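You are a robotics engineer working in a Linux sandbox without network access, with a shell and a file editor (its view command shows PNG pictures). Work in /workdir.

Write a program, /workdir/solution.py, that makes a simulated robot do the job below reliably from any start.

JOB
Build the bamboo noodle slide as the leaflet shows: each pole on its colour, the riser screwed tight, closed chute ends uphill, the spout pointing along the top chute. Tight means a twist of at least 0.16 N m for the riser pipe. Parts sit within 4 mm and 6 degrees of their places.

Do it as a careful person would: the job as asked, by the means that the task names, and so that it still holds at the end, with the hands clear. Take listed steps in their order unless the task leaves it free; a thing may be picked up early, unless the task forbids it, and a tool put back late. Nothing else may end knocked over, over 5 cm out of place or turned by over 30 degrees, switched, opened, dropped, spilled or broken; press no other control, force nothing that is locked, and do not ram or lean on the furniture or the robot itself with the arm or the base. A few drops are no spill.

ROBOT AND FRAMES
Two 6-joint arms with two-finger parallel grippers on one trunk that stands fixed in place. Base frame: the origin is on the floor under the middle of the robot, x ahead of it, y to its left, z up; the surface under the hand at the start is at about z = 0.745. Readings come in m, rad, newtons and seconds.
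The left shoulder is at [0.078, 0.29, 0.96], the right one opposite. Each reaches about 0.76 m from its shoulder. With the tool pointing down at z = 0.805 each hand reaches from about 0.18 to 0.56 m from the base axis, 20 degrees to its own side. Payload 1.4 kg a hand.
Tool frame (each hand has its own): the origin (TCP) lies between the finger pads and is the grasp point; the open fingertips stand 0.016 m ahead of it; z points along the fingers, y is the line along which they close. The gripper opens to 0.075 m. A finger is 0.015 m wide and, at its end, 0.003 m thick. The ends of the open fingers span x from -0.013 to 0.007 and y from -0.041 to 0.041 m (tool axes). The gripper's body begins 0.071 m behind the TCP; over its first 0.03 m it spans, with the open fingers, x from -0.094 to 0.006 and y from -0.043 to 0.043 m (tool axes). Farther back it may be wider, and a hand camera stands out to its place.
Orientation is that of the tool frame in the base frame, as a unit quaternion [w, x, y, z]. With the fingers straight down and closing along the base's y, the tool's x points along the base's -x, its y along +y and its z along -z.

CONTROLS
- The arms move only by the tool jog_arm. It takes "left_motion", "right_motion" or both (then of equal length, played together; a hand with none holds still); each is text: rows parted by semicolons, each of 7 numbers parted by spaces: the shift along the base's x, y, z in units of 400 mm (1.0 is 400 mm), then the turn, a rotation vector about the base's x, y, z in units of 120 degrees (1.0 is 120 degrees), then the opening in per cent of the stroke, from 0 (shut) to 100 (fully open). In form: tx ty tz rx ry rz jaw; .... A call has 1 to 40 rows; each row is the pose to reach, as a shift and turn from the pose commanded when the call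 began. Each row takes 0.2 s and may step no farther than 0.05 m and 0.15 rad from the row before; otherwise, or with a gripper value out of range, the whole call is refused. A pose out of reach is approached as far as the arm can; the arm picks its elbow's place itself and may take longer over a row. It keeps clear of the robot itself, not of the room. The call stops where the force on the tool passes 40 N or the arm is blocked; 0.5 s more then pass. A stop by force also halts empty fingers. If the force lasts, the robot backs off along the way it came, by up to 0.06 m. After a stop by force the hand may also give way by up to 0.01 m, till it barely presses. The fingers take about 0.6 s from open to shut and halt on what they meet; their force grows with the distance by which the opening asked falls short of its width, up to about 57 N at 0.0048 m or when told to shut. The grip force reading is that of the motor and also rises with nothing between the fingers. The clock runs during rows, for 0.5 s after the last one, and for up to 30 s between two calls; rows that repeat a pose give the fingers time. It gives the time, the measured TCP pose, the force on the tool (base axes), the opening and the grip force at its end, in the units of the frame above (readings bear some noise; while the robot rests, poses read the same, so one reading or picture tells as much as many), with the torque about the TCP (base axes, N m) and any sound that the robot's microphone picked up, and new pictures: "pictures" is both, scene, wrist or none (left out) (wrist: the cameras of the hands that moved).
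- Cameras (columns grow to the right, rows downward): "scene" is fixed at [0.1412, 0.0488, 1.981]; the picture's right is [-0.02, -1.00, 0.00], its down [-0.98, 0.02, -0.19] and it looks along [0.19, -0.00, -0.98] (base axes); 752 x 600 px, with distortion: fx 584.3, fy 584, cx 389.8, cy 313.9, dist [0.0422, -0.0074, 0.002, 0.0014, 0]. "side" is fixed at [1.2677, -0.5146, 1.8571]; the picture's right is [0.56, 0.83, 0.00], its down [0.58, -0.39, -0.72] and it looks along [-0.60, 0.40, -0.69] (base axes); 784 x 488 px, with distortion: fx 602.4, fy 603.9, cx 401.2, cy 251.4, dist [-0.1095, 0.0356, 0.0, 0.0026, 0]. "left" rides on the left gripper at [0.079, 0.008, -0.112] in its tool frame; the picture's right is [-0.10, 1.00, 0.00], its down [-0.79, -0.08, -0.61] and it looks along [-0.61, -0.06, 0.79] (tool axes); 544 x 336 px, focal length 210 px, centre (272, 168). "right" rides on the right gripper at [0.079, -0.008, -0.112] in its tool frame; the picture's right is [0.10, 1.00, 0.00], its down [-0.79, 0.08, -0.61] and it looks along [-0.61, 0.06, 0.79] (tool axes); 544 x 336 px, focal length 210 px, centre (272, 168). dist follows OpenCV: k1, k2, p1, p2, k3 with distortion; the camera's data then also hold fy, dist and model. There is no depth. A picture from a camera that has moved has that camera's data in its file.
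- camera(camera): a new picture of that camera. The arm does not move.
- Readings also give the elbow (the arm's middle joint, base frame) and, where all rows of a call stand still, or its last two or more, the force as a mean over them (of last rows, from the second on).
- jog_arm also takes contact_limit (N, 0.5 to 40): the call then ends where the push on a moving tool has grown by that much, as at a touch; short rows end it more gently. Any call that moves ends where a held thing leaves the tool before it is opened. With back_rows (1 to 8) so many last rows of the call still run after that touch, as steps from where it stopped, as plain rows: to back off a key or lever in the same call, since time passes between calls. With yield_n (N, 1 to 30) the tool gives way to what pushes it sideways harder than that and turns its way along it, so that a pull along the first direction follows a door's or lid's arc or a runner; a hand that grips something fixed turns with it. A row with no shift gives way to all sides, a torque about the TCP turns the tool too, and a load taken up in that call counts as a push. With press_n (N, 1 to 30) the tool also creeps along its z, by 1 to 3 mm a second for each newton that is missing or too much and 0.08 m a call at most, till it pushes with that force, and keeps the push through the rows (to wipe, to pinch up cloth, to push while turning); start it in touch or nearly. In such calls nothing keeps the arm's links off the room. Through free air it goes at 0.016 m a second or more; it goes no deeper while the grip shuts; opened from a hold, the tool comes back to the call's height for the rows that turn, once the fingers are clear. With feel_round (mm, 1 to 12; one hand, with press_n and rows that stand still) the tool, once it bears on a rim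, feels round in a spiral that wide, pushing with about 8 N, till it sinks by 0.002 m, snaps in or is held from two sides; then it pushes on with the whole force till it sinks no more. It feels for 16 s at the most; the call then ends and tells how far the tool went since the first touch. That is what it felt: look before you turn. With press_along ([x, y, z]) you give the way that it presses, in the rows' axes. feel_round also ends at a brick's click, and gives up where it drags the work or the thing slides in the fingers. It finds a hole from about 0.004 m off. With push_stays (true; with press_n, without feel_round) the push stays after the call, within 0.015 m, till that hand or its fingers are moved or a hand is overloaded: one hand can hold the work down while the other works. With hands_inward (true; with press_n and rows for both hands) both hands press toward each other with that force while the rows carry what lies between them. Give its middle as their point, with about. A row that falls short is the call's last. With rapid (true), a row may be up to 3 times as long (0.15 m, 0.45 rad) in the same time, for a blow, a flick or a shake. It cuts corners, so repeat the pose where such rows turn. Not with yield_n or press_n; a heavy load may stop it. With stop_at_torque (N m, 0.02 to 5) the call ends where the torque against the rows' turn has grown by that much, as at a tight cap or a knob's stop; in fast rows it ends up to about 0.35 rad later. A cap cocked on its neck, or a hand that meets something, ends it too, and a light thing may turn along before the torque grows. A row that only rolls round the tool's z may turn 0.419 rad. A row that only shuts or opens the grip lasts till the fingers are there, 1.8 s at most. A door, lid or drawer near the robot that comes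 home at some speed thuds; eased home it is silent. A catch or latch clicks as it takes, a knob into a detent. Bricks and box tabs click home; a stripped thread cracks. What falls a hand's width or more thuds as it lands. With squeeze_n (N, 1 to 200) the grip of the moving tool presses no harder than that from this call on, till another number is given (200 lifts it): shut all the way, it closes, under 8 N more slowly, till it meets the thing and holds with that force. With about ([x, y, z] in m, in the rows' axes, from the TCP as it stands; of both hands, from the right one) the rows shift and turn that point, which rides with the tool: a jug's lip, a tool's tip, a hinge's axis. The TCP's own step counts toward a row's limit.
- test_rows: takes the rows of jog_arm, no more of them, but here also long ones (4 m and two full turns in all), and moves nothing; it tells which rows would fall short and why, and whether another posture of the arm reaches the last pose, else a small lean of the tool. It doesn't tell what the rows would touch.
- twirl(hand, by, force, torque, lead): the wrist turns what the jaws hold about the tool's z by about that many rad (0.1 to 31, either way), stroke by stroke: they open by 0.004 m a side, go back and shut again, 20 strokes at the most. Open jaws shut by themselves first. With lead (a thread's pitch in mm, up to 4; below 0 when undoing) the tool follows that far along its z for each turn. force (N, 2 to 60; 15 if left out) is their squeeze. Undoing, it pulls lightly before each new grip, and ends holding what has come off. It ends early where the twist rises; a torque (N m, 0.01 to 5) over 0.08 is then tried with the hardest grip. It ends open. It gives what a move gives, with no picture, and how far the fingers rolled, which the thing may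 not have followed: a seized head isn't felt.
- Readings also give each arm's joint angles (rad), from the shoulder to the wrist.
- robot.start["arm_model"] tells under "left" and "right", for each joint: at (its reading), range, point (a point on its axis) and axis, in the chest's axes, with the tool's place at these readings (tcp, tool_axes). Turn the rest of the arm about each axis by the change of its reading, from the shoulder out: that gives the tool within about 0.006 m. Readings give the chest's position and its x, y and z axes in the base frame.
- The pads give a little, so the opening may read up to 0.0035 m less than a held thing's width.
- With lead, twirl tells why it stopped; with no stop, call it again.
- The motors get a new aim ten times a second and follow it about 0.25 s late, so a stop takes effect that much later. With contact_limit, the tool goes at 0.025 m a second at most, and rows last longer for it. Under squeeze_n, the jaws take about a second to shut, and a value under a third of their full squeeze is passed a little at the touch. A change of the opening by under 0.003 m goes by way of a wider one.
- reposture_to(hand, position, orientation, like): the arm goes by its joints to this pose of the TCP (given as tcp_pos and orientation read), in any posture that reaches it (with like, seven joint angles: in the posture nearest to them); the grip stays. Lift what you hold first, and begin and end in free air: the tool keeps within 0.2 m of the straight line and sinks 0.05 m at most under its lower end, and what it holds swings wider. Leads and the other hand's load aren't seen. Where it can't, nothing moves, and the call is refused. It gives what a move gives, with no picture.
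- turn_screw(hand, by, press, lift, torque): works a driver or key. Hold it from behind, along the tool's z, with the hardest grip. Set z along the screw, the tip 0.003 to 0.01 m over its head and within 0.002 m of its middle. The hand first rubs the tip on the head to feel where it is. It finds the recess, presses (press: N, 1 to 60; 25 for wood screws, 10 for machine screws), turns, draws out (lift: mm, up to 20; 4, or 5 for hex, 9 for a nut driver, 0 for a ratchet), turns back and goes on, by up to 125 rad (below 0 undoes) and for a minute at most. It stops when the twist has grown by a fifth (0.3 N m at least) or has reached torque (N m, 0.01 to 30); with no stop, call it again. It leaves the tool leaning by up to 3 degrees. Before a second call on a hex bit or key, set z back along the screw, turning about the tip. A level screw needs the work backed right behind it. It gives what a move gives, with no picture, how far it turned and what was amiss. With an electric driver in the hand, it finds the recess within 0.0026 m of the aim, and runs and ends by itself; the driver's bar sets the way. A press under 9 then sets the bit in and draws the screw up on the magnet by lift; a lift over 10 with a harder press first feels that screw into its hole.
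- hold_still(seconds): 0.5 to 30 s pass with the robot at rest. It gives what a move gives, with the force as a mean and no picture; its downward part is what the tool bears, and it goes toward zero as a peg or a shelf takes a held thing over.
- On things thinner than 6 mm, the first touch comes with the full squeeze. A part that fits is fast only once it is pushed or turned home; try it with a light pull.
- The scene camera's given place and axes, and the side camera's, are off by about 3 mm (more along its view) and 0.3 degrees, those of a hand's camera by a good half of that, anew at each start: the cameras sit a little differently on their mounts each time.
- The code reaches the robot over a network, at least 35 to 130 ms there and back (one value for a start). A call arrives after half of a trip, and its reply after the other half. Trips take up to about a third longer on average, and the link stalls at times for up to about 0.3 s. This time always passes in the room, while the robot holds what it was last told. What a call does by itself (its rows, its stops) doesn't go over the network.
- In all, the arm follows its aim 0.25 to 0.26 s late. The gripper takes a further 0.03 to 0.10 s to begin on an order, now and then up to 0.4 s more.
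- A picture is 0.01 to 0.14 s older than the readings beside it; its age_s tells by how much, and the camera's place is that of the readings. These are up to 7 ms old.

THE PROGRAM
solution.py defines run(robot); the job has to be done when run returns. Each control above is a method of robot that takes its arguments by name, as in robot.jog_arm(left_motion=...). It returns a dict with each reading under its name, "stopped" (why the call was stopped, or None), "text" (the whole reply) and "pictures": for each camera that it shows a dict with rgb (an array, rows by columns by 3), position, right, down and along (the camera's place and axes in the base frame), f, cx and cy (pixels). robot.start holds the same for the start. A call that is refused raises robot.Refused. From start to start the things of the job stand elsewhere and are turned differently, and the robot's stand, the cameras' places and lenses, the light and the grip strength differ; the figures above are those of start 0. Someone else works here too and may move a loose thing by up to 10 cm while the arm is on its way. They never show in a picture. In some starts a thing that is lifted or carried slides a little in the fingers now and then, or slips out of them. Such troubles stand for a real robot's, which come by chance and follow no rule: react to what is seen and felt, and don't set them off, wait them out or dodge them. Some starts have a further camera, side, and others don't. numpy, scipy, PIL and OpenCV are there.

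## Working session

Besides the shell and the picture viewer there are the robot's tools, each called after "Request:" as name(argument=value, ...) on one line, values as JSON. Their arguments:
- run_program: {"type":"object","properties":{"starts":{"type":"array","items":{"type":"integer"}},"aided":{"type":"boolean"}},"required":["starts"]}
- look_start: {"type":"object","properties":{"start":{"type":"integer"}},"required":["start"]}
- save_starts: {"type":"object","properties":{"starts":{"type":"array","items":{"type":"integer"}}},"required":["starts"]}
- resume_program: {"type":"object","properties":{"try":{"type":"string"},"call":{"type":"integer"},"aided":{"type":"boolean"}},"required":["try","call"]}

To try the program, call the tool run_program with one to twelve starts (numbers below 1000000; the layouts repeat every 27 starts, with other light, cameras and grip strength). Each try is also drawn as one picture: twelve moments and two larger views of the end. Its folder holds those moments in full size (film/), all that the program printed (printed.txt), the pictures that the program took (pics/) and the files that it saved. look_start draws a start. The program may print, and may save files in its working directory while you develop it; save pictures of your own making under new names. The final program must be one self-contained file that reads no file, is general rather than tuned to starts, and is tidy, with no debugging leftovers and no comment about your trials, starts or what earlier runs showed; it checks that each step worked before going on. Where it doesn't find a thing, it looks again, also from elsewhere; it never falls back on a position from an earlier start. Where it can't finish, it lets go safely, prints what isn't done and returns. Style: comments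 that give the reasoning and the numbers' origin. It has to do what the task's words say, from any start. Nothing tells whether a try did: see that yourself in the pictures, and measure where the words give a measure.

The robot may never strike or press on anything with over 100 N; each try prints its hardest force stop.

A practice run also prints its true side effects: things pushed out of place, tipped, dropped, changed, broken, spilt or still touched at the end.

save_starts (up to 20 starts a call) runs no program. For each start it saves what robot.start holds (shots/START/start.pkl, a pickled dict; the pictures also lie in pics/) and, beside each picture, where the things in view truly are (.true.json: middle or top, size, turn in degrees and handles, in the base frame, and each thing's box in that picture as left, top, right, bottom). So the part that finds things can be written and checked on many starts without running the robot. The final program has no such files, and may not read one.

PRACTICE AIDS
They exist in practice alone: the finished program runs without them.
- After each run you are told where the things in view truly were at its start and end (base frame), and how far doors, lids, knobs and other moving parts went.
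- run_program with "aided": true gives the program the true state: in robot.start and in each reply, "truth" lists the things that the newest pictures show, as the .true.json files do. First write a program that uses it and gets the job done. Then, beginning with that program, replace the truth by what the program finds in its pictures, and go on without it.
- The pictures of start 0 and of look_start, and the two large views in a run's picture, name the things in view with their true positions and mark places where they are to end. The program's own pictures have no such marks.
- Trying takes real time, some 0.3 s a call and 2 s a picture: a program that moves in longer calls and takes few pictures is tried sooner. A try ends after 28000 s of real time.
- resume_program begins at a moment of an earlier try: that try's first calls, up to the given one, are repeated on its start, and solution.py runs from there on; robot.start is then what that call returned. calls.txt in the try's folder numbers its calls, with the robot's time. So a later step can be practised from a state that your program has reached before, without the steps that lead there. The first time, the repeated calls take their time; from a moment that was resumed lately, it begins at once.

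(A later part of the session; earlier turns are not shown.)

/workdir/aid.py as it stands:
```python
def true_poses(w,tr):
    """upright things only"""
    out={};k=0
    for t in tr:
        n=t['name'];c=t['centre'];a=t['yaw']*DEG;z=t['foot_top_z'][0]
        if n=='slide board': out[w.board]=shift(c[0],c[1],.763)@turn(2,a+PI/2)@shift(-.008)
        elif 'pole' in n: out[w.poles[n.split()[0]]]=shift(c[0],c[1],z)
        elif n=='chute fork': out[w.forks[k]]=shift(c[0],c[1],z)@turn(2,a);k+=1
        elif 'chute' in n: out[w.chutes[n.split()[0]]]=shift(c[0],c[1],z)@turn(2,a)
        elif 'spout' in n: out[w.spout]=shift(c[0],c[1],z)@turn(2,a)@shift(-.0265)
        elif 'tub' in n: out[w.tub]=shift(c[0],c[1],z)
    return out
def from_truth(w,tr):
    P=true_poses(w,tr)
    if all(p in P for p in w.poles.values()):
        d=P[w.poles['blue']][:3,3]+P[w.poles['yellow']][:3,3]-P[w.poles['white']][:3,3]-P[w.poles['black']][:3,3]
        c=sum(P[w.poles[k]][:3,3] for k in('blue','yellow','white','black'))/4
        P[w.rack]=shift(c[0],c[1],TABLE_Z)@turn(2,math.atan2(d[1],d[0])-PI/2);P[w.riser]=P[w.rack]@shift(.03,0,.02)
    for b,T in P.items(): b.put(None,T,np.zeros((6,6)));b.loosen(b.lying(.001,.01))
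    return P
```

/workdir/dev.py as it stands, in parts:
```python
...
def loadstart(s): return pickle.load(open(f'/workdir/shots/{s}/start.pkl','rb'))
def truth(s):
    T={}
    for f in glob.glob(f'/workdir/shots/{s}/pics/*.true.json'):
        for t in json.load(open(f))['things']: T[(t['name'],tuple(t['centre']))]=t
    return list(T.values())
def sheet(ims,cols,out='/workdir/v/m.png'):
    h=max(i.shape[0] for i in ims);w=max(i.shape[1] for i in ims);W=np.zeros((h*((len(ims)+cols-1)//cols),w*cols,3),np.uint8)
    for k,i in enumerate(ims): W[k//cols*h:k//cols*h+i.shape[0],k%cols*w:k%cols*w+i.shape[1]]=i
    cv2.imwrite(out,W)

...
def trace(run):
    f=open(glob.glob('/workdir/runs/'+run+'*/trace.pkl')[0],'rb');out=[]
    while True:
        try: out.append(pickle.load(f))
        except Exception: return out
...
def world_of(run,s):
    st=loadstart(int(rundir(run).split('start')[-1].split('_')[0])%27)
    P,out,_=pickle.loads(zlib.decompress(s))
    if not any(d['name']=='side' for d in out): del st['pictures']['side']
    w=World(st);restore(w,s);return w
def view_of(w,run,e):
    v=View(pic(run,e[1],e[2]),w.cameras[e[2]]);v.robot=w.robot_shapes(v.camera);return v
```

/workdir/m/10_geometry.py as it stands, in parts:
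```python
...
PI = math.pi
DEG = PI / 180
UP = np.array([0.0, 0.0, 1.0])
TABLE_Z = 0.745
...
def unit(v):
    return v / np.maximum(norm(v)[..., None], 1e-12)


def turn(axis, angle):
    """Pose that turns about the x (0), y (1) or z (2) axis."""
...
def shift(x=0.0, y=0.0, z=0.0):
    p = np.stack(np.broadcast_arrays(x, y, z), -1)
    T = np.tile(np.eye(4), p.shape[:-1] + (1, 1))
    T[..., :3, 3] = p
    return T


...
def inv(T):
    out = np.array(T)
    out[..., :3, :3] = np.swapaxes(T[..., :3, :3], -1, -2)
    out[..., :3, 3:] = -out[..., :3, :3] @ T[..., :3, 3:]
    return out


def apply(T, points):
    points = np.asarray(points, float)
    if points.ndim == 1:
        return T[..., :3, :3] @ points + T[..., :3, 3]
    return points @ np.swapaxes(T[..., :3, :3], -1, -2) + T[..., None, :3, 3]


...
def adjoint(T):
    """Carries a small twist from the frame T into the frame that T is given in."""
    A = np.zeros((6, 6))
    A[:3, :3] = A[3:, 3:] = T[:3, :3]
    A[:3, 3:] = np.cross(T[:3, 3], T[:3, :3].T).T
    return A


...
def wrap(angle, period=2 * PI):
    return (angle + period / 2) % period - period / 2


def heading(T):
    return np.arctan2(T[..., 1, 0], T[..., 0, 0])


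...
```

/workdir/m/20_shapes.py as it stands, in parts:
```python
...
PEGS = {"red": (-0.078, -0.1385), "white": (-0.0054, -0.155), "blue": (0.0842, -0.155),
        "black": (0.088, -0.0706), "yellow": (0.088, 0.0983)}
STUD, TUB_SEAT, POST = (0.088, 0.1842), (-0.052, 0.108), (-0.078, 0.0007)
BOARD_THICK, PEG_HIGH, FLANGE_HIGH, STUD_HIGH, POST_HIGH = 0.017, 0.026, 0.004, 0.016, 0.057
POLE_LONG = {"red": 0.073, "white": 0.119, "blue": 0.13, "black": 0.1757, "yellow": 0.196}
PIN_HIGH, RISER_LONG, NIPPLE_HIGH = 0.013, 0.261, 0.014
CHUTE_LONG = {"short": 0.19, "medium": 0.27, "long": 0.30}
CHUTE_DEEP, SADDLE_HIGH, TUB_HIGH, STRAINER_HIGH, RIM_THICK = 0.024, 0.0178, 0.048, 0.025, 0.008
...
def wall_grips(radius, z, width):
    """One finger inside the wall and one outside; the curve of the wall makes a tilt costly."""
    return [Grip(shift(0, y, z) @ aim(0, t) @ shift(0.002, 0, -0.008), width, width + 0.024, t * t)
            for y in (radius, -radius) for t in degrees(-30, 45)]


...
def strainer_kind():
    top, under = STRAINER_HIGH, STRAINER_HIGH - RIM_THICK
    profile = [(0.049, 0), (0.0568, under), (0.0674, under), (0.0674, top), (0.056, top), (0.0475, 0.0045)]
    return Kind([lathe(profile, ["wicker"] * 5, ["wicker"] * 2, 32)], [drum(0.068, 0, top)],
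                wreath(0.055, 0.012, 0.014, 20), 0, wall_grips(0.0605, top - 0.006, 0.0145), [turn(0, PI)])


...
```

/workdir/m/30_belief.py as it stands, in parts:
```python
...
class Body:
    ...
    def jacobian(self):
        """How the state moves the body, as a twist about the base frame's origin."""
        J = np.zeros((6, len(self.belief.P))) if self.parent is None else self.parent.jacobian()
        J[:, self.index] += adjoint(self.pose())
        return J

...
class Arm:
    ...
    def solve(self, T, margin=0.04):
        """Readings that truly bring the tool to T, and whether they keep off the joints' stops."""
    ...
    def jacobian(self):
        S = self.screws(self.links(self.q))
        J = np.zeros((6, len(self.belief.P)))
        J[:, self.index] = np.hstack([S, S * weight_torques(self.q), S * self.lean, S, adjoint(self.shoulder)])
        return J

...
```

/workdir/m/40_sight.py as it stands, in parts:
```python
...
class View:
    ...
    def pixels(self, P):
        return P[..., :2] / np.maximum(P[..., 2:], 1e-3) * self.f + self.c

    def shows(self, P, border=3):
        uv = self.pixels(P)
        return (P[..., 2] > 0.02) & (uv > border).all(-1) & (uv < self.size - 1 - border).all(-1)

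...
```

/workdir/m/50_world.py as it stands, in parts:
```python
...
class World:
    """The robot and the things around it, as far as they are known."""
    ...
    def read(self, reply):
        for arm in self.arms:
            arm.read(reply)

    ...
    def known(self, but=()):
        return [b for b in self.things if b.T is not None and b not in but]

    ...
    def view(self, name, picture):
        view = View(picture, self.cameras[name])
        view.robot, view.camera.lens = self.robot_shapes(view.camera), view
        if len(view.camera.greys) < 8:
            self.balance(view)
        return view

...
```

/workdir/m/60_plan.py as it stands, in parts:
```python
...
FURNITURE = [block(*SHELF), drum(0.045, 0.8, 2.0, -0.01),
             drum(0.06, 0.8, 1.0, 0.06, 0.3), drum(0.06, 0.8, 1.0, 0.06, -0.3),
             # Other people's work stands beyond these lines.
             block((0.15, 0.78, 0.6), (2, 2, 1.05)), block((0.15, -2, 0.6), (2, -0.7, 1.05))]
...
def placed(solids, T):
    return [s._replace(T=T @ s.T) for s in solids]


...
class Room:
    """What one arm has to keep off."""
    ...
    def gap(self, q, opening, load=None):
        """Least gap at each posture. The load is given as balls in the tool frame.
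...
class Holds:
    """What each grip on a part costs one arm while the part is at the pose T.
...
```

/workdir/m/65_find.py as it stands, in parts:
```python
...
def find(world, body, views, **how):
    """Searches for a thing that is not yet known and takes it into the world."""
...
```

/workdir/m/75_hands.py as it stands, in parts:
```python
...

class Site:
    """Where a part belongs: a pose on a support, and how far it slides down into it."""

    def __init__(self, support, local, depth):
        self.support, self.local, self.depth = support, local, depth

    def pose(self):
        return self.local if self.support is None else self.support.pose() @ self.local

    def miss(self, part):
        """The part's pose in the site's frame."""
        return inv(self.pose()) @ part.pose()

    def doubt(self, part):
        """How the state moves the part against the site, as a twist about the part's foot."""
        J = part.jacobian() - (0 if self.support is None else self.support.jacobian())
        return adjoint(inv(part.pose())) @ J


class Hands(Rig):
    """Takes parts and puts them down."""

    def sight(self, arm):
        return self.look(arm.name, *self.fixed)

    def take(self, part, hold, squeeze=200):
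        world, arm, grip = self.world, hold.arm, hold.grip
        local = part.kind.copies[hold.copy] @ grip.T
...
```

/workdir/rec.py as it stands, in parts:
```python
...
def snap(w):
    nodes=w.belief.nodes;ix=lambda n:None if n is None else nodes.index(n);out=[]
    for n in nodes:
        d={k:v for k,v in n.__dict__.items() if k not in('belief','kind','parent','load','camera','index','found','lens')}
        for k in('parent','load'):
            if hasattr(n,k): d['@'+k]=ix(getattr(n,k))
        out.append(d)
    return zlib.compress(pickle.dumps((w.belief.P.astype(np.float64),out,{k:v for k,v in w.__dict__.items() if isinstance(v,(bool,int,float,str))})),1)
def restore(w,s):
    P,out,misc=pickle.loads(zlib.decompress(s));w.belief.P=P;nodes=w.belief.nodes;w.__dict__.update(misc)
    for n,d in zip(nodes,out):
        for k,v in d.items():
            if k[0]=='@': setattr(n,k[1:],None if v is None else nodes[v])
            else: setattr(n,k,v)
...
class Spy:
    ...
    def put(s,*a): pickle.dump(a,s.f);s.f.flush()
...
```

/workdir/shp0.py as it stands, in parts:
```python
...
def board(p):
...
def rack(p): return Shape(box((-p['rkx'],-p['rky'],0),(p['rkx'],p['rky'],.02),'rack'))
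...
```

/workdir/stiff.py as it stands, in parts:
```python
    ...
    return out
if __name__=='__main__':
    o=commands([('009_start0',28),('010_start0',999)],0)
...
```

```bash
cd /workdir; cut -c1-200 runs/012_start0/log.txt
```

```text
[29 62s] pregrasp blue pole (133.3678, 154)
[31 65s] at [ 0.0015  0.0007 -0.0023 -0.0032  0.0003 -0.0019]
[35 69s] at [ 0.0009 -0.      0.001   0.0014  0.0023 -0.0013] [1.4 0.5 0. ]
[36 70s] shut 0.0281 0.03 [1.06 0.79 0.27] 56.5
[40 72s] lifted 0.0281 [-1.  -0.1 -2.1] [-0.0019  0.     -0.0018 -0.0023 -0.0006  0.0071] [(99.1635, 139), None, (20.8153, 33)]
[45 77s] watch 14 [0.0008 0.0008 0.0008] 0.0012
[49 83s] hover [-0.8573 -2.6404 34.8265] [-0.0569  0.0943] [0.44   0.2807 0.2379] [(105.7509, 144), (51.3024, 56)]
[55 87s] hover [ 0.4846  1.4311 31.7248] [-0.162  -0.3407] [0.3388 0.2527 0.2149] [(105.1791, 144), (48.8439, 57)]
[59 90s] hover [-0.5924  0.3414 31.3131] [-0.1181 -0.0532] [0.2783 0.2283 0.1899] [(107.5279, 145), (79.4823, 89)]
[59 90s] MARK hover blue pole
[59 90s] line 19.0474 heading -166.0600 grip [0.0791 0.0006 0.0849]
[67 98s] (0, 0, 0, 4, 0) (-0.2  0.1   2.7| 0.1  0.0) (-0.5  0.6  -3.0| 0.1 -0.2) (-0.5  0.6  -3.1| 0.1 -0.2) (-0.5  0.7  -6.2|-0.1 -0.3) (-0.6  0.4 -10.6|-0.1 -0.3) IN [ 0.5 -0.3  1. ]
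[75 108s] (0, 2, 0, 4, 0) ( 2.6  0.2   2.9|-0.0 -0.1) ( 0.3 -2.0   1.2| 0.6  0.3) ( 0.6 -1.8   0.9| 0.5  0.2) ( 0.9 -1.5  -0.3| 0.5  0.2) (-0.7  0.2  -3.0| 0.6  0.1) no [-1.  -0.1  0.3]
[85 119s] (0, 3, 0, 3, 4) ( 2.4 -0.3   4.1| 0.1 -0.0) ( 0.6 -1.1  -0.6| 0.3  0.1) (-0.6  0.7  -2.7| 0.0 -0.3) (-1.0  0.4  -4.0| 0.0 -0.3) (-1.2  0.5  -9.2| 0.1 -0.2) IN [-0.8  0.2  0.1]
[93 129s] (0, 4, 0, 2, 6) ( 4.3 -0.4   3.5| 0.2 -0.0) ( 3.9 -1.3   0.6| 0.5  0.2) (-0.2 -2.3   1.3| 0.7  0.3) (-1.4 -2.3   0.9| 0.8  0.3) (-2.1 -3.7   0.1| 1.3  0.5) no [-3.  -3.6  2.4]
[96 131s]   slip [ 0.0712  0.0062 -0.1115  1.2313 -0.2972 -4.6516]
[104 150s] (8, 3, 0, 4, 6) ( 2.4 -0.3   3.3| 8.2 -0.0) ( 1.6 -0.6  -2.5| 8.3  0.1) (-1.0  1.0  -6.1| 8.1 -0.3) (-1.2  0.4  -6.6| 0.2 -0.4) (-0.8  0.3  -9.8| 0.2 -0.3) IN [-0.1 -0.1  0.9]
[114 170s] (8, 6, 0, 4, 6) ( 6.5  0.6   3.7| 8.1 -0.1) ( 4.1 -1.3   0.7| 8.4  0.2) ( 1.1 -0.4  -1.6| 8.3 -0.2) (-0.0  0.1  -3.8| 0.5 -0.2) (-1.2 -0.1  -5.3| 0.5 -0.2) IN [-0.2  0.1  0.2]
[124 192s] (8, 0, 0, 4, 6) ( 2.0  1.3   1.1| 7.5 -0.3) ( 0.2  0.8  -3.4| 7.6 -0.2) (-1.3  1.0  -7.8| 7.2 -0.2) (-1.4  0.4  -9.2|-0.6 -0.2) ( 0.4 -0.5 -13.3|-0.6 -0.0) IN [ 1.4  0.7 -1.1]
[132 211s] (8, 3, 3, 4, 6) ( 2.9  3.0   3.6| 8.3  0.3) ( 0.1  0.8   2.0| 9.0  0.6) (-1.3  2.5  -1.6| 8.7  0.2) (-2.3  0.2  -1.5| 1.0  0.1) (-1.1 -0.4  -3.7| 1.0  0.2) no [-0.2  0.6  1.1]
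[135 212s]   slip [ 0.0515 -0.0467  0.0083  0.6061 -0.1779 -3.488 ]
[144 233s] (8, 3, -3, 4, 6) ( 3.0 -2.2   1.8| 7.9 -0.2) ( 0.4 -3.7   0.1| 8.5  0.1) (-2.1 -3.1   0.5| 8.5 -0.3) (-3.5 -4.3   0.0| 0.6 -0.1) (-6.1 -4.9   0.1| 1.3  0.4) no [0.9 1.2 3.8]
[153 252s] (8, 6, 3, 4, 6) ( 6.4  2.6   4.0| 8.1  0.2) ( 3.3  1.2  -1.4| 8.3  0.2) ( 0.6  1.5  -2.8| 8.3  0.1) (-1.1  1.3  -5.6| 0.6 -0.3) (-0.5  0.6  -9.4| 0.4 -0.5) IN [-0.7 -0.7 -0.4]
[159 269s] (8, 6, -3, 4, 6) ( 6.4 -2.6   3.6| 7.7 -0.2) ( 5.8 -4.2   1.4| 8.1  0.1) ( 2.7 -3.9  -0.1| 8.1 -0.0) (-1.7 -6.4   0.1| 1.3  0.1) no [-1.8 -1.1  0. ]
[168 288s] (8, -2, 0, 4, 6) (-3.0  0.5   3.8| 8.1 -0.2) (-5.4 -0.9   1.2| 8.4 -0.2) (-8.0 -0.6   1.5| 8.4 -0.4) (-11.9 -2.8   0.3| 1.4 -0.2) no [-2.3 -2.4  0. ]
[171 290s]   slip [ 0.0058 -0.0026 -0.0137  0.836   1.1961 -2.7541]
[180 306s] (5, 3, 0, 3, 6) ( 2.0 -0.4   4.0| 5.3  0.2) ( 1.0 -0.9   1.0| 5.6  0.4) (-1.3  0.1  -1.3| 5.3  0.1) (-1.8  0.7  -2.7| 0.4 -0.2) (-1.1  0.9  -7.2| 0.5 -0.1) IN [1.8 3.5 1.2]
[188 322s] (5, 5, 2, 3, 6) ( 5.7  2.0   3.9| 5.1  0.0) ( 4.2  1.1   2.4| 5.5  0.2) ( 1.5  2.3  -1.3| 5.1  0.0) (-1.3  1.6  -2.6| 1.0 -0.2) (-1.0  0.0  -6.1| 0.8  0.0) IN [1.1 1.9 2.2]
[197 338s] (5, 5, -2, 3, 6) ( 4.5 -1.9   4.0| 5.2 -0.0) ( 2.4 -3.4   3.0| 5.6  0.2) (-0.1 -2.2   2.7| 5.5 -0.3) (-0.7 -0.1  -5.4| 0.7 -0.9) (-0.8 -0.1  -9.7| 0.4 -0.7) IN [0.5 0.4 0. ]
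[205 354s] (5, 1, 0, 3, 6) ( 1.1 -0.4   3.3| 5.2 -0.1) (-0.5 -1.5   2.4| 5.6  0.2) (-1.3  0.6  -2.9| 5.1 -0.4) (-1.5  0.5  -4.2| 0.3 -0.6) (-0.8  0.0  -8.1| 0.5 -0.3) IN [0.  1.9 0. ]
[208 356s]   slip [ 0.305  -0.0304  0.1318 -0.0863  3.1057 -1.4619]
[213 364s] [-0.357   2.6129 29.1394] [0.9 0.  1.4]
[214 365s] [ 0.9006 -0.4016 23.455 ] [-1.5 -2.2  0.7]
[215 372s] [ 0.9724 -0.073  22.7241] [-1.6 -2.  -1.7]
[216 373s] [ 0.6424  0.3499 20.2367] [0.1 1.2 0.7]
[217 375s] [0.6241 0.6266 5.9147] [0.1 0.1 1.2]
[218 376s] [0.6316 0.6662 3.2989] [-0.7  1.4  2.2]
[220 376s] [0.5067 0.1608 3.1572]
[225 380s] RESULT [ 0.3256 -0.0369  0.3038]
[228 393s] MARK forks
[228 393s] plan fork left inf 0.49 inf
[228 393s] plan fork right inf 0.49 inf
[228 393s] plan fork left 0.19 0.49 0.85
[228 393s] plan fork right 1.89 0.49 3.07
[228 393s] plan fork left 1.0 0.49 1.49
[228 393s] plan fork right inf 0.49 inf
[228 393s] plan fork left inf 0.49 inf
[228 393s] plan fork right 0.17 0.49 0.75
[228 393s] plan fork left inf 0.49 inf
[228 393s] plan fork right 1.14 0.49 3.13
[231 399s] pregrasp fork (88.5062, 91)
[233 402s] at [-0.0058 -0.0032 -0.0048 -0.003  -0.012   0.0038]
[236 406s] at [ 0.0003 -0.0004  0.0005  0.0003 -0.0023 -0.0005] [-2.  -0.1  0.1]
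[237 407s] shut 0.0214 0.022 [-1.39  0.83  0.  ] 56.9
[241 409s] lifted 0.0214 [ 0.3  0.1 -2.5] [ 0.0005  0.0001 -0.001   0.0024  0.0022  0.0006] [(76.4915, 85), (8.6779, 10), (14.9853, 19)]
[246 416s] watch 14 [0.0007 0.0007 0.0007] 0.0008
[249 422s] hover [ 0.9635 -1.535  23.4586] [-0.2207  0.1657] [0.2629 0.3366 0.2759] [(82.4872, 87), (39.3903, 43)]
[255 426s] hover [-0.3578  0.3794 17.3276] [-0.0157  0.0247] [0.2287 0.2966 0.2495] [(76.6501, 87), (39.8909, 44)]
[255 426s] MARK hover fork
[255 426s] line 13.4491 heading -106.3212 grip [0.005  0.0001 0.0204]
[264 436s] (0, 0, 0, 4, 0) (-1.0  0.3   5.2| 0.2 -0.3) (-1.1  0.9  -0.9| 0.4 -0.4) (-1.1  0.8  -0.9| 0.4 -0.4) (-0.9  0.6  -2.7| 0.3 -0.3) (-0.5  0.1  -8.6| 0.3 -0.4) IN [1.2 0.4 0.8]
[273 446s] (0, 2, 0, 4, 0) ( 2.1  0.5   3.4| 0.0 -0.1) ( 1.5  1.3  -0.7| 0.3 -0.3) ( 2.0  0.9  -1.9| 0.2 -0.2) ( 1.8  0.8  -3.3| 0.2 -0.2) ( 0.5  1.7  -5.7| 0.5 -0.5) IN [1.6 0.7 1.4]
[281 456s] (0, 3, 0, 3, 4) ( 2.6 -0.3   2.8| 0.2 -0.2) ( 2.8  0.3  -2.2| 0.3 -0.3) ( 0.9  0.2  -1.5| 0.5 -0.4) (-0.5  0.3  -2.4| 0.5 -0.4) (-0.5 -0.0  -7.7| 0.5 -0.4) IN [-0.5 -0.3  0.5]
[291 468s] (0, 4, 0, 2, 6) ( 4.6  0.4   3.0|-0.0 -0.0) ( 3.5  0.9   0.4| 0.2 -0.2) (-0.5  2.1   0.0| 0.4 -0.3) (-0.7  2.2  -0.9| 0.3 -0.3) ( 0.4  1.1  -8.7| 0.2 -0.2) IN [2.  1.  0.2]
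[294 470s]   slip [-0.0682  0.0317  0.0921  0.0713  0.1191 -1.7616]
[301 488s] (10, 2, 0, 4, 6) ( 2.0  0.3   2.7|10.0 -0.2) ( 1.3  0.5  -1.5|10.3 -0.4) (-1.4 -1.3  -3.6|10.2 -0.1) (-4.0  0.9  -4.4| 0.7 -0.2) (-0.8 -0.9 -11.6| 0.2  0.2) IN [3.1 0.8 0. ]
[308 508s] (10, 4, 0, 4, 6) ( 4.2  0.2   4.2|10.4 -0.0) ( 4.1  1.2  -0.8|10.7 -0.3) ( 1.5 -0.2  -0.7|10.8 -0.2) (-1.8  1.7  -2.9| 1.3 -0.1) ( 0.0  0.2  -9.5| 1.0  0.1) IN [1.8 1.5 1. ]
[316 529s] (10, 0, 0, 4, 6) ( 0.0 -0.4   3.8|10.0 -0.1) (-1.0  0.2   0.7|10.4 -0.4) (-3.8  0.5  -0.4|10.3 -0.3) (-4.6  2.9  -1.3| 0.9 -0.6) (-0.0  0.4 -10.0| 0.2 -0.0) IN [2.3 0.8 0.3]
[323 549s] (10, 2, 2, 4, 6) ( 2.0  2.0   4.4|10.1 -0.1) ( 2.0  3.0  -0.4|10.5 -0.5) (-0.9  2.3  -1.5|10.5 -0.3) (-2.6  3.1  -2.3| 0.8 -0.4) ( 0.6 -0.3 -10.5| 0.3  0.0) IN [3.1 0.9 0.4]
[326 550s]   slip [-0.0246  0.0123  0.0473 -0.1955  0.9469 -0.8889]
[334 570s] (10, 2, -2, 4, 6) ( 2.6 -2.3   3.0|10.0 -0.0) ( 0.9 -1.1   0.8|10.5 -0.4) (-3.2 -1.3   0.4|10.4 -0.2) (-3.3 -0.7  -1.4| 0.7 -0.0) (-1.6 -0.3  -5.7| 0.6  0.1) IN [1.  0.9 0.8]
[343 591s] (10, 4, 2, 4, 6) ( 3.1  2.8   3.4|10.0  0.1) ( 1.5  4.1  -0.1|10.4 -0.2) (-2.2  4.2   0.5|10.5 -0.2) (-5.0  5.1   0.7| 1.7 -0.1) no [-2.  -3.1  0.5]
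[350 610s] (10, 4, -2, 4, 6) ( 4.2 -1.7   3.6| 9.9  0.0) ( 3.0 -1.0  -1.0|10.5 -0.4) ( 0.4 -1.5  -0.9|10.5 -0.3) (-1.5 -0.3  -1.9| 1.2 -0.4) (-0.6  0.1  -4.7| 0.9 -0.5) no [-4.  -2.7 -0.9]
[359 632s] (10, -1, 0, 4, 6) (-0.2  0.1   3.5|10.0 -0.0) (-1.1  1.2  -0.9|10.1 -0.1) (-4.5  1.6  -3.7| 9.9  0.2) (-5.7  1.9  -4.3| 0.6  0.1) (-1.2  0.7  -9.7| 0.4  0.3) IN [2.5 0.9 2.3]
[362 633s]   slip [ 0.1522  0.112   1.2149 -0.7796 14.1052 -2.9715]
[369 657s] (15, 2, 0, 4, 6) ( 1.4  0.3   4.0|15.0  0.2) ( 1.9  0.8  -1.2|15.3  0.0) (-1.4  0.8  -2.0|15.3  0.2) (-2.7  1.2  -2.7| 0.9 -0.1) (-0.7  0.1  -7.5| 0.7  0.2) IN [2.1 0.9 0.8]
[380 684s] (15, 4, 2, 4, 6) ( 3.4  2.2   5.0|15.1 -0.2) (-0.7  5.3   4.9|16.2 -1.0) (-3.0  5.0   4.7|16.3 -0.8) (-1.5  3.6  -4.8| 0.8 -0.2) (-1.3  0.9  -7.8| 0.5  0.0) IN [2.8 0.3 1.5]
[388 709s] (15, 4, -2, 4, 6) ( 3.3 -2.3   3.7|15.0 -0.1) ( 2.1 -1.1   0.4|15.6 -0.6) (-0.3 -1.9  -0.2|15.5 -0.3) (-1.0 -1.0  -2.0| 1.1 -0.4) (-1.0 -0.2  -4.2| 1.1 -0.4) no [-0.4 -0.8  0.8]
[399 736s] (15, 1, 0, 4, 6) (-0.1  0.4   3.7|14.7  0.2) (-0.1  1.9  -1.6|15.0 -0.2) (-4.3  2.5  -1.8|15.2 -0.3) (-4.9  2.7  -5.0| 0.4 -0.3) (-1.2  1.5  -7.7| 0.3 -0.3) IN [1.2 1.6 1.9]
[402 738s]   slip [  0.0346   0.1919   0.3756  -2.526  -13.3493  -3.5547]
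[402 738s] real 605 s, robot calls 594 s, 47 pics
```

```bash
cd /workdir; cat stats.py; cat pre.py; ls /tmp/*.pkl; cat runs/012_start0/printed.txt | head -5
```

```text
import json,glob,pickle,numpy as np,collections
np.set_printoptions(precision=3,suppress=True)
R=collections.defaultdict(list)
for s in range(27):
    T={}
    for f in glob.glob(f'shots/{s}/pics/*.true.json'):
        for t in json.load(open(f))['things']:
            T[(t['name'],tuple(t['centre']))]=t
    for t in T.values(): R[t['name']].append(t['centre']+[t['yaw']]+t['size']+t['foot_top_z'])
    st=pickle.load(open(f'shots/{s}/start.pkl','rb'))
    P=st['pictures']
    print(s,list(P),P['scene']['position'],P['scene']['f'],P['scene']['rgb'].shape[:2],P['left']['f'],P['left']['rgb'].shape[:2],st['left_tcp_pos'],st['right_tcp_pos'],st['chest position'][2], P['side']['position'] if 'side' in P else '')
for k,v in R.items():
    v=np.array(v); print(k,len(v),v.min(0),v.max(0))
for f in('src/x_base.py','util.py','src/x_vis.py','shp0.py','bundle.py'): exec(open(f).read())
HPAR=pickle.load(open('hpar.pkl','rb'))
def handmask(v,M,w):
    m=np.zeros((v.h,v.w),np.uint8);C=inv(M)
    for sh,T,_ in handbodies(HPAR,w):
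        for t in v.pix(apply(C@T,sh.V))[sh.F]: cv2.fillConvexPoly(m,np.round(t).astype(np.int32),1)
    m[236:,150:394]=1;m[240:300,120:440 if M[1,3]>0 else 425]=1;m[240:300,100 if M[1,3]<0 else 120:400]=1
    return cv2.dilate(m,np.ones((11,11),np.uint8)).astype(np.float32)
def mountfit(st,h,more=()):
    views=[];v=View(st['pictures'][h]);M=inv(fk(h,canon(h,st[h+'_joint angles'])))@v.T
    w=dict(v=v,T=M,prior=(.002,.003),key=0)
    bundle(lambda p,i:handbodies(p,.075,use=lambda o:((o['own']==-1).any(0)&(o['P'][:,2]>-.058))*1.),HPAR,[],[w],Rs=(8,5,3,2),quiet=True)
    return M,w['T']
/tmp/lit.pkl
```

View /workdir/runs/012_start0/film.png

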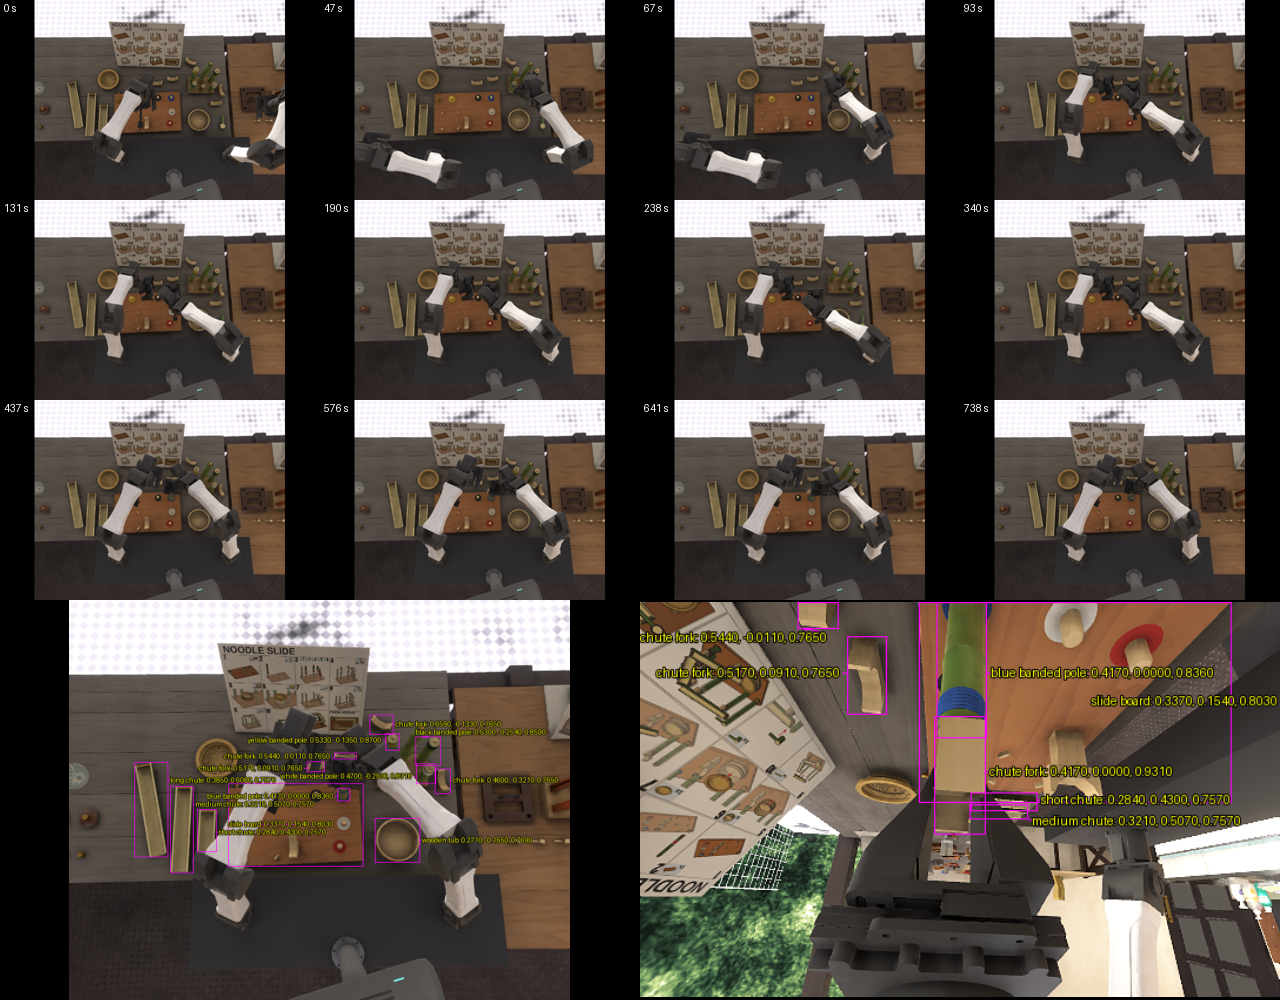

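```bash
cd /workdir; sed -i 's/shift(c\[0\],c\[1\],.763)/shift(c[0],c[1],.764)/; s/shift(.03,0,.02)/shift(.03,0,.0195)/' aid.py; cat > mkw.py <<'E'
exec(open('dev.py').read())
out={}
for s in range(27):
    st=loadstart(s);w=World(st);from_truth(w,truth(s));V=[w.view(c,st['pictures'][c]) for c in st['pictures']]
    find(w,w.strainer,V);x,y=w.board.T[:2,3]
    find(w, w.leaflet, V, area=((x + 0.17, y - 0.35), (x + 0.55, y + 0.35)), yaws=(-0.4, 0.4))
    print(s,[b.name for b in w.things if b.T is None],*[(b.T[:2,3].round(2),round(heading(b.T)/DEG)) for b in(w.board,w.leaflet,w.strainer,w.tub) if b.T is not None],flush=True)
    out[s]=snap(w)
pickle.dump(out,open('worlds.pkl','wb'))
E
time python3 mkw.py
```

```text
0 [] (array([0.33, 0.15]), 1) (array([0.64, 0.14]), -3) (array([0.55, 0.41]), 0) (array([ 0.27, -0.16]), 0)
1 ['strainer'] (array([0.28, 0.09]), -1) (array([0.58, 0.03]), 5) (array([ 0.2 , -0.22]), 0)
2 [] (array([0.29, 0.05]), 2) (array([0.57, 0.01]), -2) (array([0.53, 0.34]), 0) (array([ 0.21, -0.27]), 0)
3 ['strainer'] (array([0.34, 0.12]), 1) (array([0.61, 0.13]), -1) (array([ 0.3 , -0.26]), 0)
4 [] (array([0.33, 0.01]), 4) (array([0.62, 0.01]), -3) (array([0.54, 0.25]), 0) (array([ 0.26, -0.3 ]), 0)
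5 [] (array([0.28, 0.04]), 1) (array([ 0.58, -0.02]), -3) (array([0.52, 0.32]), 0) (array([ 0.21, -0.28]), 0)
6 [] (array([0.3, 0. ]), -3) (array([ 0.55, -0.03]), 3) (array([0.59, 0.32]), 0) (array([ 0.22, -0.32]), 0)
7 ['leaflet', 'strainer'] (array([ 0.34, -0.  ]), -5) (array([ 0.28, -0.31]), 0)
8 [] (array([ 0.33, -0.01]), 0) (array([0.62, 0.  ]), -1) (array([0.61, 0.35]), 0) (array([ 0.26, -0.32]), 0)
9 [] (array([0.28, 0.09]), -3) (array([0.56, 0.05]), -2) (array([0.55, 0.36]), 0) (array([ 0.21, -0.21]), 0)
10 [] (array([0.28, 0.14]), -1) (array([0.6 , 0.13]), -4) (array([0.5 , 0.41]), 0) (array([ 0.21, -0.16]), 0)
11 [] (array([0.34, 0.1 ]), -4) (array([0.63, 0.05]), 2) (array([0.7 , 0.39]), 0) (array([ 0.26, -0.21]), 0)
12 [] (array([0.33, 0.1 ]), 0) (array([0.63, 0.1 ]), 3) (array([0.65, 0.41]), 0) (array([ 0.27, -0.2 ]), 0)
13 [] (array([0.29, 0.11]), -2) (array([0.59, 0.18]), 3) (array([0.49, 0.36]), 0) (array([ 0.21, -0.22]), 0)
14 [] (array([0.3 , 0.16]), 0) (array([0.49, 0.17]), 0) (array([0.55, 0.53]), 0) (array([ 0.21, -0.15]), 0)
15 [] (array([ 0.39, -0.05]), 2) (array([ 0.66, -0.14]), -2) (array([0.66, 0.2 ]), 0) (array([ 0.31, -0.34]), 0)
16 [] (array([ 0.31, -0.01]), -1) (array([0.57, 0.01]), 0) (array([0.49, 0.26]), 0) (array([ 0.21, -0.31]), 0)
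17 [] (array([0.33, 0.05]), 0) (array([ 0.63, -0.05]), 5) (array([0.59, 0.31]), 0) (array([ 0.26, -0.25]), 0)
18 [] (array([0.3 , 0.09]), 0) (array([0.59, 0.13]), -3) (array([0.5 , 0.36]), 0) (array([ 0.2 , -0.23]), 0)
19 [] (array([0.33, 0.06]), 4) (array([0.64, 0.1 ]), -3) (array([0.55, 0.31]), 0) (array([ 0.26, -0.25]), 0)
20 [] (array([0.34, 0.14]), -2) (array([0.62, 0.09]), 2) (array([0.58, 0.41]), 0) (array([ 0.26, -0.17]), 0)
21 [] (array([ 0.4 , -0.04]), -1) (array([ 0.67, -0.12]), 1) (array([0.66, 0.2 ]), 0) (array([ 0.3 , -0.34]), 0)
22 [] (array([0.38, 0.01]), 2) (array([ 0.69, -0.1 ]), -3) (array([0.69, 0.21]), 0) (array([ 0.31, -0.31]), 0)
23 [] (array([0.33, 0.15]), 0) (array([0.62, 0.13]), 0) (array([0.61, 0.44]), 0) (array([ 0.26, -0.15]), 0)
24 [] (array([0.28, 0.04]), -3) (array([0.58, 0.02]), 0) (array([0.51, 0.33]), 0) (array([ 0.21, -0.27]), 0)
25 ['strainer'] (array([0.42, 0.11]), -2) (array([0.66, 0.13]), -4) (array([ 0.31, -0.21]), 0)
26 [] (array([0.35, 0.05]), -1) (array([ 0.64, -0.01]), -4) (array([0.63, 0.38]), 0) (array([ 0.25, -0.25]), 0)
real	0m53.794s
user	1m25.210s
sys	0m0.934s
```

```bash
cd /workdir; cat > m/55_sites.py <<'E'
# ------------------------------------------------------------------------------------------- sites

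class Site:
    """Where a part belongs: a pose on a support, and how far it slides down into it."""

    def __init__(self, support, local, depth):
        self.support, self.local, self.depth = support, local, depth

    def pose(self):
        return self.local if self.support is None else self.support.pose() @ self.local

    def miss(self, part):
        """The part's pose in the site's frame, turned to the nearest of the ways that look alike."""
        m = inv(self.pose()) @ part.pose()
        yaw = heading(m)
        return m @ turn(2, (wrap(yaw, part.kind.period) if part.kind.period else 0.0) - yaw)

    def doubt(self, part):
        """How the state moves the part against the site, as a twist about the part's foot."""
        J = part.jacobian() - (0 if self.support is None else self.support.jacobian())
        return adjoint(inv(part.pose())) @ J


# The leaflet's chutes in its order: the upper and the lower fork that each lies in, and how far its
# closed end stands out uphill of the upper one in the leaflet's plan.
RUNS = {"medium": ("red", "post", 0.049), "short": ("blue", "white", 0.035), "long": ("yellow", "black", 0.05)}


def chute_place(size):
    upper, lower, overhang = RUNS[size]
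    a, b = (np.r_[PEGS.get(k, POST), POLE_LONG.get(k, POST_HIGH) + SADDLE_HIGH] for k in (upper, lower))
    slope = math.asin(unit(a - b)[2])
    # It rests on the downhill edge of each saddle, 11 mm from the saddle's middle.
    frame = shift(*a + 0.011 * math.tan(slope) * UP) @ turn(2, math.atan2(*(b - a)[1::-1])) @ turn(1, slope)
    return frame @ shift(CHUTE_LONG[size] / 2 - (overhang + CHUTE_DEEP * math.sin(slope)) / math.cos(slope))


def leaflet_steps(world):
    """The leaflet's steps in order. Each lists its sites, and for each site the parts that fit it."""
    board = world.board
    riser = [(Site(board, shift(*STUD, FLANGE_HIGH), STUD_HIGH - FLANGE_HIGH), [world.riser])]
    poles = [(Site(board, shift(*PEGS[c]), PEG_HIGH), [pole]) for c, pole in world.poles.items()]
    forks = [(Site(world.poles[c], shift(z=POLE_LONG[c]) @ turn(2, heading(chute_place(size))), PIN_HIGH), world.forks)
             for size, run in RUNS.items() for c in run[:2] if c in PEGS]
    tub = [(Site(board, shift(*TUB_SEAT), 0.008), [world.tub])]
    strainer = [(Site(world.tub, shift(z=TUB_HIGH - STRAINER_HIGH + RIM_THICK), STRAINER_HIGH - RIM_THICK), [world.strainer])]
    chutes = [[(Site(board, chute_place(size), 0.01), [world.chutes[size]])] for size in RUNS]
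    spout = [(Site(world.riser, shift(z=RISER_LONG) @ turn(2, heading(chute_place("long"))), NIPPLE_HIGH), [world.spout])]
    return [riser, poles, forks, tub, strainer, *chutes, spout]
E
python3 - <<'E'
s=open('/workdir/m/75_hands.py').read();a=s.index('class Site');b=s.index('class Hands');open('/workdir/m/75_hands.py','w').write(s[:a]+s[b:])
s=open('/workdir/m/20_shapes.py').read();s=s.replace('wall_grips(0.0605, top - 0.006, 0.0145)','wall_grips(0.0617, top, 0.0114)');open('/workdir/m/20_shapes.py','w').write(s)
E
cat >> dev.py <<'E'
def layout(s):
    w=World(loadstart(s));restore(w,pickle.load(open('/workdir/worlds.pkl','rb'))[s]);w.surveying=False;B=w.board.T
    if w.leaflet.T is None or s==14: w.leaflet.put(None,shift(B[0,3]+.29,B[1,3],TABLE_Z),np.zeros((6,6)))
    if w.strainer.T is None: w.strainer.put(None,shift(B[0,3]+.24,B[1,3]+.3,TABLE_Z),np.zeros((6,6)))
    for a in w.arms: a.q=a.aimed=np.array([1.3*a.side,-.6,2.1,.9,0,0])
    return w
E
cat > feas.py <<'E'
exec(open('dev.py').read())
f=lambda x:'%3.1f'%x if np.isfinite(x) else ' - '
for s in range(27):
    w=layout(s);o=[];t=time.time()
    early=[min(Holds(w,a,k,k.pose()).best.min() for a in w.arms) for k in w.forks]
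    for step in leaflet_steps(w):
        if step[0][1] is w.forks:
            late=[min(Holds(w,a,k,k.pose()).best.min() for a in w.arms) for k in w.forks]
            o.append('F['+' '.join(f(a)+'>'+f(b) for a,b in zip(early,late) if max(a,b)>1)+']')
            for k,(site,_) in zip(w.forks,step):
                c=min(Holds(w,a,k,site.pose()).best.min() for a in w.arms);k.put(site.support,site.pose(),np.zeros((6,6)))
                if c>1: o.append('at:'+f(c))
            continue
        for site,(p,) in step[::-1]:
            if p is w.strainer: keep=w.tub.kind.solids;w.tub.kind.solids=[]
            A=[Holds(w,a,p,p.pose()).best for a in w.arms];B=[Holds(w,a,p,site.pose()).best for a in w.arms];c=min((a+b).min() for a,b in zip(A,B))
            if p is w.strainer: w.tub.kind.solids=keep
            if c>1.5: o.append('%s %s(%s,%s>%s,%s)'%(p.name.split()[0],f(c),*[f(x.min()) for x in A+B]))
            p.put(site.support,site.pose(),np.zeros((6,6)))
    print(s,*o,flush=True)
print(time.time()-t)
E
python3 feas.py
```

```text
0 F[1.2>0.9 1.1>0.3  - >0.7] long  - (0.1, - >0.7,0.4) spout  - ( - ,0.1>0.5,1.0)
1 F[ - >1.1] medium  - (0.2, - > - , - ) short  - (0.2, - >0.2,0.2) long  - (0.1, - >0.4,0.1) spout  - ( - ,0.8>0.5,0.4)
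2 F[1.3>0.3] tub  - ( - ,0.0>0.3, - ) short  - (0.1, - >0.2,0.2) long  - (0.1, - >0.4,0.1) spout  - ( - ,0.2>0.4,0.4)
3 F[1.2>0.9 1.0>1.2  - > -   - > - ] long 1.6(0.1, - >0.6,0.4) spout  - ( - ,0.1>0.4,0.8)
4 F[ - >0.3] short  - (0.1, - >0.4,0.2) long  - (0.1, - >1.5,0.2) spout  - ( - ,0.1>0.4,0.4)
5 F[1.1>0.3] tub 2.7(1.9,0.0>0.3, - ) medium  - (0.1, - > - , - ) long  - (0.1, - >0.4,0.1) spout  - ( - ,0.7>0.4,0.4)
6 F[ - >1.7] tub  - ( - ,0.0>0.3, - ) short  - (0.4, - >0.3,0.2) long  - (0.1, - >0.9,0.1) spout  - ( - ,0.2>0.3,0.4)
7 F[ - > -   - >1.2] long  - (0.1, - >0.9,0.1) spout  - ( - ,0.1>0.3,0.4)
8 F[ - > - ] short  - (0.1, - >0.6,0.2) long  - (0.1, - > - ,0.1) spout  - ( - ,0.1>0.4,0.4)
9 F[1.4>1.1  - >0.3] tub  - (0.7,0.0>0.2, - ) medium  - (0.2, - > - , - ) long  - (0.1, - >0.5,0.1) spout  - ( - ,0.2>0.5,0.4)
10 F[1.6>0.3] medium  - (0.2, - > - , - ) long  - (0.1, - >0.5,0.4) spout  - ( - ,0.1>0.5,0.8)
11 F[ - >0.3] long 1.7(0.1, - >0.8,0.4) spout  - (0.7,0.1>0.4,0.8)
12 F[ - >0.8  - >0.3] long  - (0.1, - >0.6,0.4) spout  - ( - ,0.1>0.4,0.6)
13 F[ - >1.1  - > - ] medium  - (0.2, - > - , - ) short  - (0.3, - >0.2,0.2) spout  - (0.3,0.1>0.7,0.4)
14 F[ - >1.3 1.9>0.3] spout  - ( - ,0.7>0.5,0.8)
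15 F[1.2>1.1  - > - ] short  - (0.2, - >1.4,0.2) long  - (0.1, - > - ,0.4) spout  - ( - ,0.1>0.4,0.4)
16 F[1.2>1.4] short  - (0.2, - >0.4,0.2) long  - (0.1, - > - ,0.1) spout  - ( - ,0.7>0.4,0.4)
17 F[1.2>0.4  - >1.2 1.1>0.3] tub 2.1(1.5,0.0>0.1,0.8) short  - (0.3, - >0.2,0.2) long  - (0.1, - >0.8,0.2) spout  - ( - ,0.1>0.4,0.4)
18 F[0.3> -   - >1.2 1.2>0.3  - >0.3] spout  - ( - ,0.3>0.4,0.4)
19 F[ - >1.9] short  - (0.1, - >0.2,0.2) long 1.7(0.1, - >0.8,0.4) spout  - ( - ,0.1>0.4,0.4)
20 F[ - >0.4  - > - ] long  - (0.1, - >0.8,0.4) spout  - (0.3,0.1>0.5,1.0)
21 F[ - > -   - > - ] short  - (0.1, - >1.2,0.2) long  - (0.1, - > - ,0.4) spout  - ( - ,0.1>0.4,0.4)
22 F[ - > -  1.2>1.2] long  - (0.1, - > - ,0.4) spout  - ( - ,0.1>0.4,0.4)
23 F[ - > - ] spout  - ( - ,0.1>0.5,1.0)
24 F[ - >0.3] tub  - ( - ,0.0>0.3, - ) medium  - (0.3, - > - , - ) short  - (0.1, - >0.2,0.2) spout  - ( - ,0.1>0.4,0.4)
25 F[ - > -   - >1.2] long  - (0.1, - > - , - ) spout  - ( - ,0.1>0.5, - )
26 F[ - >1.3] long  - (0.1, - >0.7,0.4) spout  - ( - ,0.1>0.4,0.4)
0.7106420993804932
```

```bash
cd /workdir; cat > why.py <<'E'
exec(open('dev.py').read())
def why(w,a,p,T):
    k=p.kind;tool=T@k.copies[:,None]@np.array([g.T for g in k.grips]);q,ok=a.solve(tool,.07);op=np.broadcast_to([g.opening for g in k.grips],ok.shape)
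    if not ok.any(): return a.name[0]+':noIK'
    room=Room(w,a,[p],alone=True);g=room.gap(q[ok],op[ok]);i=g.argmax();S=room.solids;o=[]
    for nm,ss in [('furn',FURNITURE)]+[(b.name,placed(b.kind.solids,b.pose())) for b in w.known([p])]+[('table',[])]:
        room.solids=ss;x=room.gap(q[ok][i],op[ok][i])
        if x<g[i]+.002: o.append(nm)
    return '%s:%d ik, gap %.0f %s'%(a.name[0],ok.sum(),g[i]*1e3,o if len(o)<4 else 'table/own')
def upto(w,n):
    for step in leaflet_steps(w)[:n]:
        for i,(site,ps) in enumerate(step): ps[i if len(ps)>1 else 0].put(site.support,site.pose(),np.zeros((6,6)))
if __name__=='__main__':
  for s in (3,7,8,13,15,20,21,22,23,25):
    w=layout(s);upto(w,2)
    for k in w.forks:
        if min(Holds(w,a,k,k.pose()).best.min() for a in w.arms)>3: print(s,k.T[:2,3].round(2),round(wrap(heading(k.T),PI)/DEG),'leaf',apply(inv(w.leaflet.T),k.T[:3,3])[:2].round(2),'rack',apply(inv(w.rack.T),k.T[:3,3])[:2].round(2),[why(w,a,k,k.pose()) for a in w.arms])
  for s,n in((1,5),(5,5),(10,5),(25,7)):
    w=layout(s);upto(w,n);site,(p,)=leaflet_steps(w)[n][0];print(s,p.name,site.pose()[:3,3],[why(w,a,p,site.pose()) for a in w.arms])
E
python3 why.py
```

```text
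3 [ 0.67 -0.15] -67 leaf [ 0.06 -0.28] rack [0.17 0.08] ['l:noIK', "r:4 ik, gap -13 ['rack']"]
3 [ 0.66 -0.22] 80 leaf [ 0.06 -0.35] rack [0.16 0.01] ['l:noIK', "r:5 ik, gap 6 ['fork']"]
7 [ 0.69 -0.36] -28 leaf [ 0.07 -0.36] rack [0.18 0.02] ['l:noIK', "r:4 ik, gap -12 ['rack']"]
8 [ 0.68 -0.28] -77 leaf [ 0.07 -0.28] rack [0.14 0.05] ['l:noIK', "r:4 ik, gap -6 ['rack']"]
13 [ 0.71 -0.11] 41 leaf [ 0.11 -0.29] rack [0.25 0.14] ['l:noIK', 'r:4 ik, gap -16 table/own']
15 [ 0.67 -0.41] 57 leaf [ 0.02 -0.28] rack [0.13 0.01] ['l:noIK', "r:5 ik, gap -18 ['rack']"]
20 [ 0.68 -0.29] -83 leaf [ 0.04 -0.38] rack [ 0.16 -0.12] ['l:noIK', "r:4 ik, gap 1 ['fork']"]
21 [ 0.63 -0.52] -66 leaf [-0.05 -0.4 ] rack [ 0.07 -0.15] ['l:noIK', "r:8 ik, gap -2 ['fork']"]
21 [ 0.72 -0.42] -55 leaf [ 0.04 -0.29] rack [ 0.16 -0.05] ['l:noIK', 'r:4 ik, gap -56 table/own']
22 [ 0.7  -0.39] 56 leaf [ 0.02 -0.28] rack [ 0.15 -0.06] ['l:noIK', "r:4 ik, gap -4 ['rack']"]
23 [ 0.66 -0.17] 15 leaf [ 0.03 -0.3 ] rack [0.15 0.01] ['l:noIK', "r:4 ik, gap -0 ['rack']"]
25 [ 0.71 -0.32] -6 leaf [ 0.08 -0.44] rack [ 0.17 -0.1 ] ['l:noIK', "r:4 ik, gap -2 ['rack']"]
1 medium chute [0.196  0.0334 0.8466] ["l:77 ik, gap -7 ['furn']", "r:70 ik, gap -7 ['furn']"]
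5 medium chute [ 0.203  -0.0176  0.8466] ["l:72 ik, gap -1 ['furn', 'fork']", "r:75 ik, gap -0 ['furn', 'fork']"]
10 medium chute [0.197  0.0854 0.8466] ["l:104 ik, gap -6 ['furn']", "r:64 ik, gap -6 ['furn']"]
25 long chute [0.509  0.1114 0.9676] ["l:59 ik, gap 13 ['fork']", "r:37 ik, gap 3 ['fork']"]
```

```bash
cd /workdir; python3 - <<'E'
exec(open('dev.py').read())
ims=[]
def draw(w,v,sc):
    im=cv2.resize((255*(v.rgb[:,:,::-1]/255)**.55).astype(np.uint8),None,fx=sc,fy=sc,interpolation=cv2.INTER_CUBIC)
    for x,z,c in((.16,.895,(0,0,255)),(.16,.745,(255,0,0)),(.14,.895,(0,255,0))):
        P=apply(inv(v.T),np.c_[np.full(43,x),np.linspace(-.42,.42,43),np.full(43,z)])
        for u in v.pixels(P[v.shows(P)]): cv2.circle(im,tuple(int(k) for k in u*sc),2,c,-1)
    return im
for run in('011_start10','011_start0'):
    L=[e for e in trace(run) if e[0]=='look']
    c=[]
    for e in L:
        w=world_of(run,e[4]);v=view_of(w,run,e)
        if e[1] in(6,7) and run=='011_start10': ims.append(draw(w,v,1.0))
        P=apply(inv(v.T),np.c_[np.full(43,.16),np.linspace(-.42,.42,43),np.full(43,.895)])
        if e[2] in('left','right'): c.append((v.shows(P).sum(),e[1],draw(w,v,1.4)[::-1,::-1]))
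    c.sort(key=lambda x:-x[0]);ims+=[x[2] for x in c[:2]];print([x[:2] for x in c[:4]])
sheet(ims,2)
E
```

```text
[(33, 26), (31, 37), (30, 51), (30, 64)]
[(40, 13), (32, 91), (28, 48), (27, 34)]
```

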